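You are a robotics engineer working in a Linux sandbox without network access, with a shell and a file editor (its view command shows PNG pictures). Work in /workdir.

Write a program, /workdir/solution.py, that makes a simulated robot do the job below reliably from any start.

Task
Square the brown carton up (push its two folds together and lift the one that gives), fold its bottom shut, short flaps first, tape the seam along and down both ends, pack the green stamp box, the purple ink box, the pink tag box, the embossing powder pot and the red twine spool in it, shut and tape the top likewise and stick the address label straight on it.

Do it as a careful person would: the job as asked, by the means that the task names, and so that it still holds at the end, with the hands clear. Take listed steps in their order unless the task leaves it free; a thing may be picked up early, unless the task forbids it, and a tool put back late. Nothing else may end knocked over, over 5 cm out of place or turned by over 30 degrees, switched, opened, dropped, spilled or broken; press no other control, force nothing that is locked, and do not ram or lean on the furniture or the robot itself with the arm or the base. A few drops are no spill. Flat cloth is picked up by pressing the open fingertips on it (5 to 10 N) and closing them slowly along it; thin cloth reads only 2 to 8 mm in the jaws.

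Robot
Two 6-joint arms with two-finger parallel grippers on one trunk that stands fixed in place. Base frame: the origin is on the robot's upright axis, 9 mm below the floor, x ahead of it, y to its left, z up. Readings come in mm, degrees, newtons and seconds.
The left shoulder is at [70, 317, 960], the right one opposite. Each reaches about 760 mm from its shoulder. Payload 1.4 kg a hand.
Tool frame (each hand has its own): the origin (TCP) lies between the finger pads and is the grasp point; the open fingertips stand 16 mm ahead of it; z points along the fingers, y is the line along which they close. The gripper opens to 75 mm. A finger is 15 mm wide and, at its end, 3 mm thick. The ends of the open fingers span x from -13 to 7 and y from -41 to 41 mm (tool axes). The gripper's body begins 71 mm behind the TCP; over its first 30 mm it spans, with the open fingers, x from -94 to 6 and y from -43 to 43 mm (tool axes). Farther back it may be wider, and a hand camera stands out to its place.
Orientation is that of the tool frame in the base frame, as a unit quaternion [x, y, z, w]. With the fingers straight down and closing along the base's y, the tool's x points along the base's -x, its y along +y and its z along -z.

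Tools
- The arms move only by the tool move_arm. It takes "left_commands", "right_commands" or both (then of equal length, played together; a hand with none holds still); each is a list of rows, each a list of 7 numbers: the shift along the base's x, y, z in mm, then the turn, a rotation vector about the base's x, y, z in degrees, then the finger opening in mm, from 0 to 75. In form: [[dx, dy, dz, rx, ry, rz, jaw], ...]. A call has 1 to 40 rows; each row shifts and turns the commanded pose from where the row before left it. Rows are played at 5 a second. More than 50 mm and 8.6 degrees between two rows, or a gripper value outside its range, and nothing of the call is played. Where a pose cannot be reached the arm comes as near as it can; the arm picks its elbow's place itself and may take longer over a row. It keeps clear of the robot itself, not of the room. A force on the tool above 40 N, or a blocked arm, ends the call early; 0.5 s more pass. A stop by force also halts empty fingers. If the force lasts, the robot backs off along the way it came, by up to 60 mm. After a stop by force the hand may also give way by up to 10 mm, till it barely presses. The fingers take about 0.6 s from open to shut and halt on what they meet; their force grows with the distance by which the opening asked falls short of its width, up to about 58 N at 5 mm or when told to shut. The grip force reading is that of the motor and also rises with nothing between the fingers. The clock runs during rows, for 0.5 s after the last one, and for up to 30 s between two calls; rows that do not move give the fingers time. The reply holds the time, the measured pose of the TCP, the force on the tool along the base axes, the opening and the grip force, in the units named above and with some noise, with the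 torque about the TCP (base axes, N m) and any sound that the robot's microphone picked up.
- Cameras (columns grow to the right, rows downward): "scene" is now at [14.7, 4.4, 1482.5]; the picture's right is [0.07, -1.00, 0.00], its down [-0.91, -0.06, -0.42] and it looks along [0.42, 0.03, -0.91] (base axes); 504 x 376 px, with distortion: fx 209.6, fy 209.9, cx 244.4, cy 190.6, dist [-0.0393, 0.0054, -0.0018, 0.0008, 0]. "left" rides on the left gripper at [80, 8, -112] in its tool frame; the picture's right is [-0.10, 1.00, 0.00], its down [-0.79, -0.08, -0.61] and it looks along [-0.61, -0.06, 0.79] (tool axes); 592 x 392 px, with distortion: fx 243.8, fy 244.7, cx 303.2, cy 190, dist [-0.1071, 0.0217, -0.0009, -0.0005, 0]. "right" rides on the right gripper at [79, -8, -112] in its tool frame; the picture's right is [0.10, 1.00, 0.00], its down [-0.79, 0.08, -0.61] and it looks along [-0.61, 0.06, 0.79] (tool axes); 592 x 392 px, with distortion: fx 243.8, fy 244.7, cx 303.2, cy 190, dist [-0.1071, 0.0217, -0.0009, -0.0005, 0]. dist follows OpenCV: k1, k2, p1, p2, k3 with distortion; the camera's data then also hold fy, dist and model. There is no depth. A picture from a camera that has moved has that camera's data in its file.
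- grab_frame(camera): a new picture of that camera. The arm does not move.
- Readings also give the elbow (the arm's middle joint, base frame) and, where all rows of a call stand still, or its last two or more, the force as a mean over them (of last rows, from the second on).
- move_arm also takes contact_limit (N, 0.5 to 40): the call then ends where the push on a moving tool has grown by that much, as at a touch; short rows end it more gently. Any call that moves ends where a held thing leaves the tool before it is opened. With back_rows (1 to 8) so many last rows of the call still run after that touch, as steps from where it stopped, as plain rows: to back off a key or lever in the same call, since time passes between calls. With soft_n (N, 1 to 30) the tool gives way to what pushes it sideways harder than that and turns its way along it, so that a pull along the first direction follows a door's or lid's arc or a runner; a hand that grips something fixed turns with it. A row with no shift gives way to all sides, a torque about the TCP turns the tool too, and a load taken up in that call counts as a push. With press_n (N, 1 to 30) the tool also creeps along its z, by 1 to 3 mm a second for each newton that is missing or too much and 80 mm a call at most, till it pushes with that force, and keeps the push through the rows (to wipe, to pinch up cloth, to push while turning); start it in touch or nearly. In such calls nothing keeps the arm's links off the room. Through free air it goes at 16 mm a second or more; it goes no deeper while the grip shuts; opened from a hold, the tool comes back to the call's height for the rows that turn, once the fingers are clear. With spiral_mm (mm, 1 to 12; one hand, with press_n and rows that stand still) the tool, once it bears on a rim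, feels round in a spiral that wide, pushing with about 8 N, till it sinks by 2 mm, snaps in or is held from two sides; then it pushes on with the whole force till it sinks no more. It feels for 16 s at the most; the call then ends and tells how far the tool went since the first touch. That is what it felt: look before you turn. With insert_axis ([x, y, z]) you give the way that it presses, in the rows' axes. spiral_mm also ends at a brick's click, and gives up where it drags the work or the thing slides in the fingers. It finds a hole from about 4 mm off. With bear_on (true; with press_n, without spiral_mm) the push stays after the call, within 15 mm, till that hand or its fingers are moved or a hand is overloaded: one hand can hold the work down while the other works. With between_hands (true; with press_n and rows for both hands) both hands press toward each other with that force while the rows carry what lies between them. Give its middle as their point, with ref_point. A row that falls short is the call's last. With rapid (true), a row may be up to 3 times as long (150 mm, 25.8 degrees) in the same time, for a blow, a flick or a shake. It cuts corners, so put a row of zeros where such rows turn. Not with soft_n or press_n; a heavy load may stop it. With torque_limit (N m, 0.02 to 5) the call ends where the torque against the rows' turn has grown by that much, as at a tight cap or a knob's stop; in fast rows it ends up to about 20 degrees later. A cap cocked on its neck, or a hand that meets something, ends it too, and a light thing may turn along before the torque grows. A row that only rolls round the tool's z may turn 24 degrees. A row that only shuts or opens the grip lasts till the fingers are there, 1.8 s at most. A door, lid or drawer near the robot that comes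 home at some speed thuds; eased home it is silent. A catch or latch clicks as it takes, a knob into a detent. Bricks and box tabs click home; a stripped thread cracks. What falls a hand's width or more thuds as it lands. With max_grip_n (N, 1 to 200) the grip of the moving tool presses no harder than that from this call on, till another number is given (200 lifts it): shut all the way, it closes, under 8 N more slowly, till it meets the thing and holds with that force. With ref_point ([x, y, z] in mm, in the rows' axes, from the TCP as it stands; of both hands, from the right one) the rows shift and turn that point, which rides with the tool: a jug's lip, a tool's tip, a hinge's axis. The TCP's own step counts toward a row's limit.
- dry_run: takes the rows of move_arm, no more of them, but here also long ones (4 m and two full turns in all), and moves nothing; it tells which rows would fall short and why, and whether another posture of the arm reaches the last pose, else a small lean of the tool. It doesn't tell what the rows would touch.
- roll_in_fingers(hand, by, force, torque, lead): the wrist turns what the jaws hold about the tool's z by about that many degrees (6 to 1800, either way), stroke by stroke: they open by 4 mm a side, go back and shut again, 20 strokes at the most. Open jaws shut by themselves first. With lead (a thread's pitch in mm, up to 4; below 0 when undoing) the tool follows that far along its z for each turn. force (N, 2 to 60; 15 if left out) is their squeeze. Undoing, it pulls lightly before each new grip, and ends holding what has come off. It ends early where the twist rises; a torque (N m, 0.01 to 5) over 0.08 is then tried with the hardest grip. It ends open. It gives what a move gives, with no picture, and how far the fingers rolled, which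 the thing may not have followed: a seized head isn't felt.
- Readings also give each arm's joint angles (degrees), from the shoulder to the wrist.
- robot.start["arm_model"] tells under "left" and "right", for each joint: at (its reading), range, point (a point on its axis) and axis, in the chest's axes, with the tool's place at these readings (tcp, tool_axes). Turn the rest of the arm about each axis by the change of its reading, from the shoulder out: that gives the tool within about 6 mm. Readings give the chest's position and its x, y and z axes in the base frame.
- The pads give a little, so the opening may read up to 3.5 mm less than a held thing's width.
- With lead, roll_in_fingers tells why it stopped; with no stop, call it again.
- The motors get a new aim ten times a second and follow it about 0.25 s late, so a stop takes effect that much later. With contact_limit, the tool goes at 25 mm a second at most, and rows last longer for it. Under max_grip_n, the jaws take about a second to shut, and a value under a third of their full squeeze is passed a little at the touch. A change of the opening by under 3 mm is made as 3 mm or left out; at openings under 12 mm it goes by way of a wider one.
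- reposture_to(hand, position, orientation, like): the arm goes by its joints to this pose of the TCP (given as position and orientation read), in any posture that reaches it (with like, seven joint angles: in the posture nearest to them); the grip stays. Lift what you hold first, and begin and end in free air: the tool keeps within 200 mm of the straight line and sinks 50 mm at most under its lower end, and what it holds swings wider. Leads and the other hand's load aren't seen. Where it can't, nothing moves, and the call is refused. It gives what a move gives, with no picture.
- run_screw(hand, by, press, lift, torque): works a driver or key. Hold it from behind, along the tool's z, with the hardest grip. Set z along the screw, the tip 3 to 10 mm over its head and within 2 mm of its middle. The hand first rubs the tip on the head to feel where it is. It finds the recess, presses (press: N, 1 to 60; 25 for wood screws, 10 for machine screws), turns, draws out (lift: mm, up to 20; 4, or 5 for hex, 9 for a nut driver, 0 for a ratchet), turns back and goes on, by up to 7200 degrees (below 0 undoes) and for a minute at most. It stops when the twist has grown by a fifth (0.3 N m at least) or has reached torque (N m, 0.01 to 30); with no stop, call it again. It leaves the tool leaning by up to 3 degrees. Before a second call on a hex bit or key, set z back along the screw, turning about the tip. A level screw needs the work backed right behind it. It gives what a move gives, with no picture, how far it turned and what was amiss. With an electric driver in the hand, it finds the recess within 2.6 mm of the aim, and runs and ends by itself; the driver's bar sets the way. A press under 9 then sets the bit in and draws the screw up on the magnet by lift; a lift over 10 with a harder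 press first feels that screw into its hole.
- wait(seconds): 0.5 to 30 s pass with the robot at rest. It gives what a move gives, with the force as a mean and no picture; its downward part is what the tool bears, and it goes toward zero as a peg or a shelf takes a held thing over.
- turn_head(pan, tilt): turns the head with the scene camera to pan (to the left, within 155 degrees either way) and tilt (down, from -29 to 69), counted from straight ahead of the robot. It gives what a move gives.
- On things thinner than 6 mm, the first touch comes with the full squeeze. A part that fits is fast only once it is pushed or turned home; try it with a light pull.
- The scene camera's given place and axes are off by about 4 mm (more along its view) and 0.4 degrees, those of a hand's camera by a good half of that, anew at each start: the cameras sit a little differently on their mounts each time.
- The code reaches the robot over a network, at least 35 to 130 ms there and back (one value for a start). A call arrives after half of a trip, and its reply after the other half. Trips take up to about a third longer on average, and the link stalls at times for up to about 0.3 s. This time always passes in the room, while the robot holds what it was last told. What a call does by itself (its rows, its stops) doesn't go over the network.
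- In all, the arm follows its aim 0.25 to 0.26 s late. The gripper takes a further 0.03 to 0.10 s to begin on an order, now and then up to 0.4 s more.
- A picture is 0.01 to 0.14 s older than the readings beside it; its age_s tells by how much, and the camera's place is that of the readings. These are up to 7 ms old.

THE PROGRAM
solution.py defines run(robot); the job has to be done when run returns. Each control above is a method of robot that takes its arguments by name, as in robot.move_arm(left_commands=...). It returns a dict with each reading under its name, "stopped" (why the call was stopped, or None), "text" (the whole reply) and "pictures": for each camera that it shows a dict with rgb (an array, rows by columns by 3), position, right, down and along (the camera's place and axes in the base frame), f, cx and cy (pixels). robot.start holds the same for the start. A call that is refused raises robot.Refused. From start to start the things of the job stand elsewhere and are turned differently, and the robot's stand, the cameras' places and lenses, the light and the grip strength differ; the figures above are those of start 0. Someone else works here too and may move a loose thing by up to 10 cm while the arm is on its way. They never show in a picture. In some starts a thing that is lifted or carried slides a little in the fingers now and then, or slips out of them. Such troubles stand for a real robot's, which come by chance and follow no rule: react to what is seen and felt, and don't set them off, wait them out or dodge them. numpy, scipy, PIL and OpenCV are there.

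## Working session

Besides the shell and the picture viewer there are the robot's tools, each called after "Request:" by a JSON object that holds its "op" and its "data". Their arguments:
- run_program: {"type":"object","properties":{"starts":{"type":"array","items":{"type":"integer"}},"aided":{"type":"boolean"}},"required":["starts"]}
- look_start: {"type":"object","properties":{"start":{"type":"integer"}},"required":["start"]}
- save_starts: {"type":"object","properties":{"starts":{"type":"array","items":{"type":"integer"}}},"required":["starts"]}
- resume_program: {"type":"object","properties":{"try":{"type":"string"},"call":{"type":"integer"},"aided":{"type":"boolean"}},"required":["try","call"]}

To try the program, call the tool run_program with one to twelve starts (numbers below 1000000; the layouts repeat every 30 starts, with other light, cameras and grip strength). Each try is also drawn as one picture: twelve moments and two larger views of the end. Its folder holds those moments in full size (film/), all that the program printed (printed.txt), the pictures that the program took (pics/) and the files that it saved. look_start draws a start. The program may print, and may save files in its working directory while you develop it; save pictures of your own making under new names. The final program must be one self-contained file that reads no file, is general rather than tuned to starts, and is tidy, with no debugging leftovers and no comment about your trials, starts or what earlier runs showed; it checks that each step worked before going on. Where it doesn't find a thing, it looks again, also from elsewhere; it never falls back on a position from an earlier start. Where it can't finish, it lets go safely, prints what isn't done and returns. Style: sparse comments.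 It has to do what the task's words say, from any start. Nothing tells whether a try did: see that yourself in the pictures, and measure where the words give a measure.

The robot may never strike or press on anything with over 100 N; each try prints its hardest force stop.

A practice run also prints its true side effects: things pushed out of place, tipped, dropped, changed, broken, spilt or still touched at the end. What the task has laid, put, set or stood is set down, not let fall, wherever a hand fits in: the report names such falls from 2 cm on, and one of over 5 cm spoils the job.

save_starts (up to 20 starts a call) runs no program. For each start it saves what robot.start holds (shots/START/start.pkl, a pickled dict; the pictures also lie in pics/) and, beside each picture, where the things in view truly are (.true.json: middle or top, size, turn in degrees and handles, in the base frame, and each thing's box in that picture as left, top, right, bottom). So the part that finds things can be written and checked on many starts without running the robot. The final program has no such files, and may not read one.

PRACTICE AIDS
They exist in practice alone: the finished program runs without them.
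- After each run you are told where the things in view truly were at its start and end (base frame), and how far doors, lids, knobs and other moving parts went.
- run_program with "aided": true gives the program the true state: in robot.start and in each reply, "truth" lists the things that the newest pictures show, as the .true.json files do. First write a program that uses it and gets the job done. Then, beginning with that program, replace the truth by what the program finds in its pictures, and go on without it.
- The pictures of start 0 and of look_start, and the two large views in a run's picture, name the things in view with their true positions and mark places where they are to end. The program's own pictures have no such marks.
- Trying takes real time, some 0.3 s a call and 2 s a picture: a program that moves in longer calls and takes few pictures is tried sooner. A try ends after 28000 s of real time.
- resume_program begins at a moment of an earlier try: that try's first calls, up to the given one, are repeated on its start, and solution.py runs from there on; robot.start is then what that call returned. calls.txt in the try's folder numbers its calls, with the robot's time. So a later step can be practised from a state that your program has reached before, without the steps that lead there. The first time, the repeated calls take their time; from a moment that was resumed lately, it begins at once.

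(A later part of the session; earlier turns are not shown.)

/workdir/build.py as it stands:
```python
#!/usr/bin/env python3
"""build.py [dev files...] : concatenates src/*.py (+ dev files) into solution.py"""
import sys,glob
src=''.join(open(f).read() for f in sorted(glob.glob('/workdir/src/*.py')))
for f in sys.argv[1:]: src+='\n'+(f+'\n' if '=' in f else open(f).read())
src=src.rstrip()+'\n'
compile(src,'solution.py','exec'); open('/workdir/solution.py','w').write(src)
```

```bash
cd /workdir && ls && wc -l src/*.py && cat dev.sh
```

```text
__pycache__
build.py
crop.py
dev
dev.sh
exp
fake.py
final.py
last.sh
mk.sh
mont.py
old
pics
runs
shots
solution.py
src
start0
v
   125 src/a_base.py
   124 src/b_kin.py
   234 src/c_bot.py
   179 src/d_calib.py
   243 src/e_fit.py
   140 src/f_things.py
   188 src/g_bench.py
   446 src/h_square.py
   272 src/i_tape.py
   170 src/j_pack.py
    78 src/k_label.py
    44 src/z_job.py
  2243 total
#!/bin/bash
# dev.sh UNTIL [run step] : builds a development solution.py; with run+step it embeds that state and prints the call to resume from
cd /workdir; R='""'
if [ -n "$2" ]; then R=$(python3 -c "
import base64,zlib;print(repr(base64.b64encode(zlib.compress(open('runs/$2/state$3.pkl','rb').read())).decode()))")
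OMP_NUM_THREADS=1 python3 -c "
exec(open('dev/lib.py').read()); print('resume at call',load('runs/$2/state$3.pkl')[1])"; fi
echo "RESUME=$R" > /tmp/res.py; ./build.py /tmp/res.py "UNTIL=$1" dev/hooks.py $EXTRA
```

```bash
cd /workdir && cat src/h_square.py
```

```text
# ---------------------------------------------------------------- handling the carton

FOLD = 180
FLAT_AREA = np.vstack([grid((-126, 126), range(-180, 181, 30), [0], [0]), grid(range(-100, 101, 25), (-180, 180), [0], [0]),
                       grid([0], (-54, 54), [0], [126])])
FLAT_FOLDS = grid([0], (-FOLD, FOLD), [0], [0])
LEAN = 20
BENDING_FORCES = (6, 11.5, 11, 9, 7.3, 6, 4, 1.7, -0.8), (0, -0.5, -1.5, -2.3, -2.7, -4, -6, -10.5, -5.3)
FOLDING_BACK = (132, 7.5), (115, 3.8), (100, 2.5), (85, 1.2), (70, 0)
WRIST_PLAY = grid(range(-30, 21, 2), range(-20, 46, 5))


def lack(room, wanted):
    return np.maximum(wanted - room, 0) ** 2


def leaning(arm, y, z, lean=LEAN):
    """A fingertip at a fold, pointing down and inward; the fingers are a little apart."""
    return tip_at((0, y, z), rot(X, -arm.side * lean) @ DOWN, TIP + (3 - 5 * arm.side) * Y)


def slanted(az, pitch):
    """Fingers pointing along az and down by pitch, the camera under them."""
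    return rot(Z, az) @ rot(Y, pitch - 90) @ DOWN


def level(arm, az, dip):
    """Fingers pointing along az and down by dip, one above the other, the camera on the arm's inner side."""
    return rot(Z, az) @ axes(rot(Y, dip) @ X, -arm.side * Y)


def folder(arm, angle, off=0, force=0):
    """The fingertips on the outside of a short flap, about the carton's rim."""
    s, c = sincos(angle)
    normal, r = unit((0, arm.side * c, max(s, 0))), 58 if angle > 0 else FLAP
    p = vec(-6, arm.side * (104 - r * s), r * c + 55 - r) + (4 + off) * normal
    return tip_at(p, rot(X, -15 * arm.side) @ slanted(0, 74)), -force * normal


class Handling(Bench):
    def table_room(self, balls):
        """Millimetres between these balls and the other things, as seen from above."""
        posts = [Solid(s.pose, 0 * Z, 2 * s.half + 999 * Z, form=s.form) for s in self.obstacles(self.carton) if s not in self.fixed]
        return clearance(balls, posts + self.fixed)

    @cached_property
    def station(self):
        """The work place: near both arms, with room to turn the carton; its x halves the angle between the arms."""
        spots = grid(range(380, 600, 5), range(-200, 360, 5), [self.table], [134])
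        cost = lack(self.table_room(spots[:, None]), 25)
        cost += lack(self.depth(spots), 125) + lack(spots[:, 0], 440)
        x, y, _, _ = spots[(cost + norm(spots[:, :2] - (455, 15)) ** 2 / 100).argmin()]
        return frame(x, y, self.table, np.mean([arm.bearing((x, y)) for arm in self.arms]))

    def best_place(self, poses, yaw, price=lambda F: 0):
        """The frame near the station in which the arms best reach these poses, given about the carton's rim."""
        steps = grid(range(-60, 100, 12), range(-96, 100, 12), [0], range(-20, 21, 4))
        F = frame(*(steps + (*self.station[:2, 3], self.carton.rim, yaw)).T)
        cost = price(F) + norm(steps / (20, 20, 1, 5)) ** 2 + lack(self.depth(F[:, :3, 3]), 115) + lack(F[:, 0, 3], 435)
        cost += lack(self.table_room(carried(F, grid([0], [0], [-100], [134]))), 15)
        for arm, T in poses:
            q, margin = arm.kin.solve(F @ T)
            room = arm.room(q, self.obstacles(self.carton), jaw=0)
            cost += lack(margin, 12) + lack(room, 20) / 4 + 3 * lack(room, 6)
        log("  place", cost.min(), steps[cost.argmin()])
        return F[cost.argmin()]

    def across(self):
        """The carton's frame with y along its length and x away from the robot."""
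        F = frame(*self.carton.values[:2], self.table, self.carton.values[3] + 90)
        return F if F[:3, 0] @ self.station[:3, 0] > 0 else turned(F, 180)

    def slide_at(self, F):
        """How far the left fold is to travel while the carton opens."""
        return np.clip(75 - dot(self.station[:3, 3] - F[..., :3, 3], F[..., :3, 1]), 0, 130)

    def lay_out(self):
        """Drags the flat carton to where both hands have room at its folds."""
        def frames(places):
            return frame(places[..., 0], places[..., 1], self.table, places[..., 2])

        def room(places):
            F = frames(places)
            return np.minimum(self.table_room(carried(F, FLAT_AREA)), self.depth(F[..., :3, 3]) - 55)

        solids, (x, y, _) = self.obstacles(self.carton), self.station[:3, 3]
        for tolerance in range(10, 130, 15):
            here = vec(*self.carton.values[:2], wrap(self.carton.values[3] + 90))
            places = np.vstack([here, grid(x + np.arange(-90, 70, 15), y + np.arange(-140, 210, 7), range(-28, 37, 4))])
            F, wanted = frames(places), vec([4], [12])
            tube = F[:, :3, 3] + (75 - self.slide_at(F))[:, None] * F[:, :3, 1]
            cost = (norm(tube - self.station[:3, 3]) / 20) ** 2 + ((places[:, 2] - heading(self.station)) / 7) ** 2
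            cost = cost + lack(room(places), wanted) + lack(self.depth(carried(F, FLAT_FOLDS)).min(-1) - 40, wanted)
            for arm in self.arms:
                q, margin = arm.kin.solve(F @ leaning(arm, arm.side * (FOLD + 9), 5))
                cost += 2 * lack(arm.room(q, solids, jaw=8 - 8 * arm.side), wanted) + lack(2 * margin, wanted + 4)
                cost += lack((tube + 110 * arm.side * F[:, :3, 1])[:, 0] - 365, wanted)
            best = cost[1].argmin()
            if cost[0, 0] < cost[0, best] + tolerance:
                return
            path = detour(here, places[best], lambda places: [room(places)], vec(30, 30, 8), 16)[0]
            self.drag(frames(path[:1 + math.ceil(20 / (1 + abs(path[-1, 2] - here[2]) // 55))]))
        raise Failed("the flat carton does not slide into place")

    def drag(self, path):
        def press(arm, F, up=0):
            p = apply(F, arm.side * spot + (11 + up) * Z)
            return tip_at(p, slanted(arm.bearing(p), 78))

        def stroke(arm):
            poses = [press(arm, F) for F in path]
            pulls = [2.5 * unit(apply(B, TIP) - apply(A, TIP) + 1e-3) for A, B in zip(poses, poses[1:])]
            return [(T, pull - 6 * Z) for T, pull in zip(poses[:1] + poses + poses[-1:], [0] + pulls + [pulls[-1], 0])]

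        flat = self.carton
        spot = rot(Z, heading(self.station) - heading(path[len(path) // 2])) @ (92 * Y)
        self.approach(flat, lambda: {arm: press(arm, turned(flat.frame, 90), 60) for arm in self.arms})
        if norm(flat.values[:2] - path[0][:2, 3]) < 12:
            self.both(lambda arm: [press(arm, path[0])], speed=15)
            self.both(stroke, speed=10)
            self.both(lambda arm: [press(arm, path[-1]), press(arm, path[-1], 90)], speed=20)
            flat.values[:4] = *path[-1][:3, 3], heading(path[-1]) - 90
            self.find(flat)

    def fold_at(self, arm):
        """Where this arm's fingertip meets its fold, along the carton and above the table."""
        s, c = sincos(self.carton.skew)
        return arm.side * (105 + 77 * s), 2.5 if arm is self.left else 1.2 + 150 * c

    def span(self):
        return norm(self.left.tip - self.right.tip)

    def crack(self, jaw, squeeze):
        """Pushes the folds together with the right one held up; False if a fingertip misses its fold."""
        def at(arm, out, up, push=0, down=0):
            y, z = self.fold_at(arm)
            F = self.across()
            return F @ leaning(arm, y + arm.side * out, z + up + error.get(arm, 0)), -push * arm.side * F[:3, 1] - down * Z

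        (left, right), error, flat = self.arms, {}, self.carton is self.flat
        self.approach(self.carton, lambda: {arm: at(arm, 12, 55)[0] for arm in self.arms}, jaw=20)
        left.jaw, right.jaw, weight = 4, jaw, {left: 2.5, right: 2.5 * flat}
        self.both(lambda arm: [at(arm, 8, 10)] * 2, speed=15)
        self.settle(left, right, times=1)
        self.both(lambda arm: [at(arm, 8, 0, 0, weight[arm])] * 2, speed=5)
        error = {arm: arm.tip[2] - apply(arm.goal, TIP)[2] for arm in self.arms if weight[arm]}
        if max(error.values()) > 5.5:
            return False
        self.both(lambda arm: [at(arm, 0, 0, push, weight[arm]) for push in (1, 3, 5, 7)], speed=4)
        least = norm(np.subtract(*map(self.fold_at, self.arms))) - 3
        log("  touch", *error.values(), self.span() - least - 3, left.width, right.width)
        if self.span() > least and self.carton.skew > 80:
            pushes, lift = (7, squeeze, squeeze, squeeze, squeeze, 11), max(23 - self.fold_at(right)[1], 4)
            self.move({left: [at(left, 0, 0, push, 2.5 - push / 16) for push in pushes],
                       right: [at(right, 0, lift, push, push / 13 - 0.6) for push in pushes]}, 5)
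            log("  squeezed", right.tip[2] - self.table, self.span() - least - 3, left.width, right.width)
        return self.span() > least

    def bend(self):
        """Lifts the right fold till the carton is square, and on so that the creases set. Returns where the left fold ends."""
        def shift(angle):
            return slide * np.clip((angle - 36) / 54, 0, 1)

        def hands(angle):
            (s, c), fold = sincos(angle), y - shift(angle)
            push = vec(0, *(np.interp(angle, (2, 8, 20, 36, 50, 75, 90, 100, 140), force) for force in BENDING_FORCES))
            brace = vec(0, -push[1] - min(shift(angle) / 2, 2.5), -2.5)
            return {left: (F @ leaning(left, fold, 2, np.interp(angle, (25, 88), (LEAN, 33))), F[:3, :3] @ brace),
                    right: (F @ leaning(right, fold - 212 - 150 * c, 3 + 150 * s, np.interp(angle, (20, 50, 90, 140), (LEAN, 35, 35, 25))),
                            F[:3, :3] @ push)}

        def play(first, last, *arms, pace=3):
            angles = np.linspace(first, last, 2 + round(abs(last - first) / pace))
            done = self.move({arm: [hands(angle)[arm] for angle in angles] for arm in arms})
            log("  bend", last, apply(inv(F), left.tip), apply(inv(F), right.tip), span - self.span())
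            return done

        def opening():
            return math.degrees(math.asin(np.clip((right.tip[2] - self.table) / 150, 0.15, 0.98)))

        (left, right), F, span = self.arms, self.across(), self.span()
        start = opening()
        y, slide, gives = apply(inv(F), left.tip)[1] - 2, self.slide_at(F) * (start < 40), True
        if start < 20:
            gives, start = play(start, 36, left, right) and 8 < span - self.span() < 50, 36
        for pace in 3, 1.5, 1:
            done = play(start, 90 if gives else 2, left, right, pace=pace)
            if done or left.tip[2] > self.table + 12:
                break
            start = opening()
            y = apply(inv(F), left.tip)[1] - 2 + shift(start)
        risen = done and right.tip[2] > self.table + 140
        y, slide = apply(inv(F), left.tip)[1] - 2, 0
        if risen:
            self.go(left, *[F @ leaning(left, y + out, up, 33) for out, up in ((6, 5), (15, 40), (85, 150), (130, 220))], speed=25)
            play(92, 149, right)
            self.go(right, right.pose, shifted(right.pose, 50 * Z), speed=4)
            self.go(right, shifted(right.goal, 70 * (Z - F[:3, 1])), speed=15)
        else:
            self.back_off(F)
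        return y

    def back_off(self, F):
        self.both(lambda arm: [(arm.pose, arm.force / 2), arm.pose, shifted(arm.pose, 8 * arm.side * F[:3, 1] + 2 * Z)], speed=5)
        self.both(lambda arm: [shifted(arm.goal, 6 * arm.side * F[:3, 1] + 60 * Z), F @ leaning(arm, 260 * arm.side, 200)], speed=20)

    def recognise(self, *guesses):
        """Takes the carton to be as in the first guess that fits the pictures well, or else as in the best."""
        views = self.look()
        best = next((guess for guess in guesses if guess.fit(views, 60, 25) and guess.score > 0.6), None)
        self.things[0] = best or self.search(*guesses)
        if self.carton.skew > 86:
            self.flat.values, self.things[0] = self.carton.values[:4], self.flat

    def square(self):
        for jaw, squeeze in (16, 19), (13, 20), (16, 22), (19, 22), (16, 25), (13, 25), (16, 28):
            if self.carton.skew > 68:
                self.lay_out()
            if self.crack(jaw, squeeze):
                y = self.bend()
            else:
                y = apply(inv(self.across()), self.left.tip)[1]
                self.back_off(self.across())
            F = self.across()
            guesses = [Carton((*apply(F, (y - 3 - HALF_LENGTH - HALF_WIDTH * sincos(skew)[0]) * Y), heading(F) - 90, skew))
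                       for skew in (3, 25, 50, 68, 80)]
            self.things[0] = guesses[0]
            self.recognise(*guesses, self.flat)
            if self.carton.skew < 8:
                return
        raise Failed("the carton does not open")

    def wrist(self, arm, F, half, up=0):
        """The best pose, and its cost, for fingertips on an upright wall half a span to the arm's side of a frame.

        They grip only while the fingers are nearly level; the hand rolls as the frame tilts."""
        inward = -arm.side * F[:3, 1]
        p = F[:3, 3] - half * inward + up * Z
        square_on = -arm.side * wrap(azimuth(inward) - arm.bearing(p))
        swing, twist = (WRIST_PLAY + (np.interp(square_on, (-10, 55, 125), (12, 38, 74)), azimuth((F[2, 2], -F[2, 0])))).T
        T = frame(*p, arm.bearing(p) - arm.side * swing) @ pose(R=level(arm, 0, 13)) @ frame(0, 0, 0, -arm.side * twist) @ pose(-TIP)
        q, margin = arm.kin.solve(T)
        lacks = lack(margin, 10) + lack(arm.room(q, self.obstacles(self.carton), jaw=0), 12) + lack(60 - abs(square_on - swing), 0)
        best = (lacks + norm(WRIST_PLAY / (5, 8)) ** 2).argmin()
        return T[best], lacks[best]

    def clamp(self, half, path_of, force=5):
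        """Presses a fingertip on each of two opposite walls and carries the point between them through some frames."""
        def at(arm, F, push=0, out=0, up=0):
            return self.wrist(arm, F, half + BOARD + out, up)[0], -push * arm.side * F[:3, 1]

        def hover():
            F = path_of()[0]
            return {arm: at(arm, F, 0, 32, 25)[0] for arm in self.arms}

        self.approach(self.carton, hover, "scene")
        first, *_, last = path = path_of()
        self.both(lambda arm: [at(arm, first, 0, 14)], speed=18)
        self.both(lambda arm: [at(arm, first, push) for push in (0, 1.5, 3, force)], speed=5)
        self.both(lambda arm: [at(arm, F, force) for F in path], speed=11, turn=3.2)
        log("  clamp", *[apply(inv(last), arm.tip) for arm in self.arms])
        self.both(lambda arm: [at(arm, last, push) for push in (force, 3, 1.5, 0)] + [at(arm, last, 0, 20), at(arm, last, 0, 32, 25)], speed=12)

    def roll(self, grip, edge, beyond, lying, bottom_shut):
        """Tips the carton over its far edge, so that its middle ends that far beyond the edge; True if it went over."""
        def path():
            for ahead in range(0, 120, 15):
                self.planned = self.station @ pose(ahead * X)
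                A, B = self.across() @ pose(edge * X), self.planned @ pose(-beyond * X)
                frames = [blend(A, B, min(a / drawn_back, 1), 0 * X) @ swung(a) for a in range(0, 91, 5)]
                on_table = self.depth(apply(B, grid([0], (-HALF_LENGTH, HALF_LENGTH), [0]))).min() > 22
                if on_table and all(self.wrist(arm, F, HALF_LENGTH + BOARD)[1] < 50 for F in frames[4::2] for arm in self.arms):
                    break
            return frames

        def swung(angle):
            pull, lift, twist = (np.interp(angle, (0, top - 35, top + 5, 90), course)
                                 for course in ((0, 0, 0, 14), (0, 4, 12, 7), (0, 0, 60, 20)))
            return pose(rot(Y, angle) @ lever + (pull, 0, lift), rot(Y, twist))

        lever = vec(grip[0] - edge, 0, grip[1])
        top = azimuth((lever[2], -lever[0]))
        drawn_back = top + 8 if lying else top - 12
        self.clamp(HALF_LENGTH, path, 6.5 if bottom_shut else 5)
        rolled = [Carton((*self.planned[:3, 3], heading(self.station) + 90, skew), lying, bottom_shut)
                  for skew in ([0] if bottom_shut else [0, -15, -28])]
        self.carton.values[:3] = apply(self.planned, (grip[1] - beyond - grip[0]) * X)
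        self.recognise(*rolled, self.carton)
        return self.carton in rolled

    def stand_up(self):
        if self.carton.lying and self.carton.skew > 9:
            self.square()
        if self.carton.lying and not self.roll((-35, 83), 125, 78, lying=False, bottom_shut=False):
            raise Failed("the carton does not tip onto its flaps")
        if self.carton.skew < -11:
            self.square_again()

    def square_again(self):
        """Squeezes the standing carton along its longer diagonal, past square, so that the creases set anew."""
        def at(arm, skew, push=0, out=0, up=0):
            F = self.rim_frame() @ pose(-30 * Z)
            wall = F @ pose(arm.side * HALF_LENGTH * Y, rot(Z, skew)) @ pose(-50 * arm.side * X)
            return self.wrist(arm, wall, BOARD + out, up)[0], push * unit((F - wall)[:3, 3])

        self.face_robot()
        self.approach(self.carton, lambda: {arm: at(arm, self.carton.skew, 0, 32, 25)[0] for arm in self.arms}, "scene")
        stages = np.linspace((self.carton.skew, 0), (46, 5), 14)
        self.both(lambda arm: [at(arm, stages[0, 0], 0, 14)], speed=18)
        self.both(lambda arm: [at(arm, *stage) for stage in stages], speed=6)
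        log("  again", self.span()); self.look("scene"); log(_true("carton"))
        self.both(lambda arm: [at(arm, *stage) for stage in np.linspace(stages[-1], (-10, 0), 10)], speed=10)
        self.both(lambda arm: [at(arm, -10, 0, 32, 25)], speed=12)
        self.recognise(Carton((*self.carton.values[:4], -4), lying=False), self.carton)
        if self.carton.skew < -13:
            raise Failed("the carton does not stay square")
        self.face_robot()

    def faces(self, seam, place, slack):
        return norm(self.carton.values[:2] - place[:2]) < slack[0] and abs(seam - self.carton.values[3]) < slack[1]

    def face(self, seam, place=None, slack=(10, 3.5)):
        """Turns and slides the standing carton till its seam has this heading and its middle this place."""
        def path():
            now = carton.values[3]
            left = seam - now
            start = wrap(now - heading(self.station) + np.clip(left, -90, 90) / 2, 90) - np.clip(left, -90, 90) / 2
            start = start if abs(start) <= 57 else wrap(start, 90)
            self.planned = np.clip(start + left, -52, 52) - start
            A = frame(*carton.values[:2], carton.rim - 24, heading(self.station) + start)
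            B = frame(*place[:2], carton.rim - 24, heading(A) + self.planned)
            return [A] + [shifted(blend(A, B, s), 3 * Z) for s in np.linspace(0, 1, 9)] + [B]

        carton, place = self.carton, self.station[:3, 3] if place is None else place
        for _ in range(7):
            if self.faces(seam, place, slack):
                return
            on_ends = abs(wrap(heading(path()[0]) - carton.values[3], 180)) > 45
            self.clamp(HALF_LENGTH if on_ends else HALF_WIDTH, path)
            carton.values[:4] = *place[:2], self.table, carton.values[3] + self.planned
            self.find(carton, "scene")
        raise Failed("the carton does not turn into place")

    def rim_frame(self):
        F = self.across()
        F[2, 3] = self.carton.rim
        return F

    def flap_toward(self, way):
        return round((azimuth(way) - self.carton.values[3]) / 90) % 4

    def spread_long_flaps(self):
        """Bends them outward a little; one that leans inward bars the short flaps' way."""
        def at(arm, out, up=0, force=0):
            F = self.rim_frame()
            return F @ tip_at((-arm.side * out, 0, 54 + up), slanted(7 - 75 * arm.side, 50)), -force * arm.side * F[:3, 0]

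        self.approach(self.carton, lambda: {arm: at(arm, 54, 50)[0] for arm in self.arms}, "scene")
        self.both(lambda arm: [at(arm, 54), at(arm, 66), at(arm, 84, 0, 5.5), at(arm, 84, 0, 5.5)], speed=12)
        log("  spread", *[apply(inv(self.rim_frame()), arm.tip) for arm in self.arms])
        self.both(lambda arm: [at(arm, 66), at(arm, 66, 70)], speed=12)
        self.carton.flaps[1::2] = -3
        self.park()
        self.find(self.carton, loose=range(4))
        self.face_robot()

    def fold_short_flaps(self):
        def at(*stage):
            F, (T, force) = self.rim_frame(), folder(*stage)
            return F @ T, F[:3, :3] @ force

        def now(arm):
            return self.carton.flaps[self.flap_toward(arm.side * self.station[:3, 1])]

        def stroke(arm, first, last):
            return [at(arm, a, 0, np.interp(a, (now(arm), now(arm) + 45, 132), (0, 4, 7.5)))
                    for a in np.maximum(np.linspace(first, last, 10), now(arm))]

        barred = self.carton.flaps[1::2].max() > 2.5
        for _ in range(4):
            if barred:
                self.spread_long_flaps()
            self.approach(self.carton, lambda: {arm: at(arm, now(arm), 35)[0] for arm in self.arms}, "scene")
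            self.both(lambda arm: [at(arm, now(arm), 8)] + stroke(arm, now(arm), 42), speed=14)
            log("  short", *[apply(inv(self.rim_frame()), arm.tip) for arm in self.arms], self.span())
            barred = self.span() > 185
            if not barred:
                self.both(lambda arm: stroke(arm, 51, 132) + [at(arm, a, 0, f) for a, f in FOLDING_BACK], speed=14)
            self.both(lambda arm: [arm.pose, shifted(arm.pose, 80 * Z + 60 * arm.side * self.station[:3, 1])], speed=25)
            self.carton.flaps[::2] = 0 if barred else 67
            self.find(self.carton, loose=range(4))
            if self.carton.flaps[::2].min() > 57:
                return
        raise Failed("the short flaps do not stay folded")

    def face_robot(self):
        yaw = self.carton.values[3]
        self.face(yaw + wrap(heading(self.station) + 90 - yaw, 180), slack=(25, 8))

    def fold_long_flap(self, far):
        """Presses the flap's corner down with the right hand's flank."""
        def at(angle, up=0, force=0):
            s, c = sincos(angle)
            r = np.interp(angle, (50, 90), (76, 70))
            p = (76 - r * s, -105, r * c + 9 + up) if far else (r * s - 88, -105, r * c + 11 + up)
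            return F @ tip_at(p, level(right, 70, 12), right.point), -force * Z

        right, F = self.right, self.rim_frame()
        i = self.flap_toward(F[:3, 0] * (1 if far else -1))
        now, right.point = self.carton.flaps[i], TIP - (22 if far else 30) * Z
        self.reach({right: at(now, 30)[0]}, 0)
        self.go(right, at(now, 8), at(now), at(now, 0, 10),
                *[at(a, 0, np.interp(a, (0, 12, 25, 42, 70), (11, 15, 15, 11.5, 6.5))) for a in np.linspace(now, 90, 18)], speed=10)
        down = right.tip[2] < self.carton.rim + 35
        log("  long", apply(inv(F), right.tip))
        self.go(right, *[at(a, 4) for a in np.linspace(90, 30, 8)], at(20, 35), speed=15)
        right.point, self.carton.flaps[i] = TIP, 42 if down else now

    def fold_flaps(self):
        def holder(z):
            F, (s, _) = self.rim_frame(), sincos(carton.flaps)
            gap = FLAP / 2 * (s[2] - s[0]) * carton.frame[:3, 0]
            return shifted(F @ tip_at((-28, 0, z), slanted(0, 72)), gap)

        carton, left = self.carton, self.left
        self.fold_short_flaps()
        for _ in range(4):
            self.face_robot()
            far = self.flap_toward(self.station[:3, 0])
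            if carton.flaps[far] < 32:
                self.approach(carton, lambda: {left: holder(110), self.right: self.rim_frame() @ tip_at((60, -170, 125), level(self.right, 70, 12))})
                self.go(left, holder(45), speed=20, jaw=75)
                self.settle(left)
                self.go(left, (holder(-8), -3 * Z), speed=10)
                log("  holder", apply(inv(self.rim_frame()), left.tip))
                self.fold_long_flap(True)
                self.go(left, holder(110), shifted(holder(130), 150 * self.station[:3, 1]), speed=18)
                self.find(carton, loose=range(4))
            if carton.flaps[far] >= 32:
                self.fold_long_flap(False)
                self.find(carton, loose=range(4))
            if carton.flaps[1::2].min() >= 32:
                return
        raise Failed("the long flaps do not stay folded")
```

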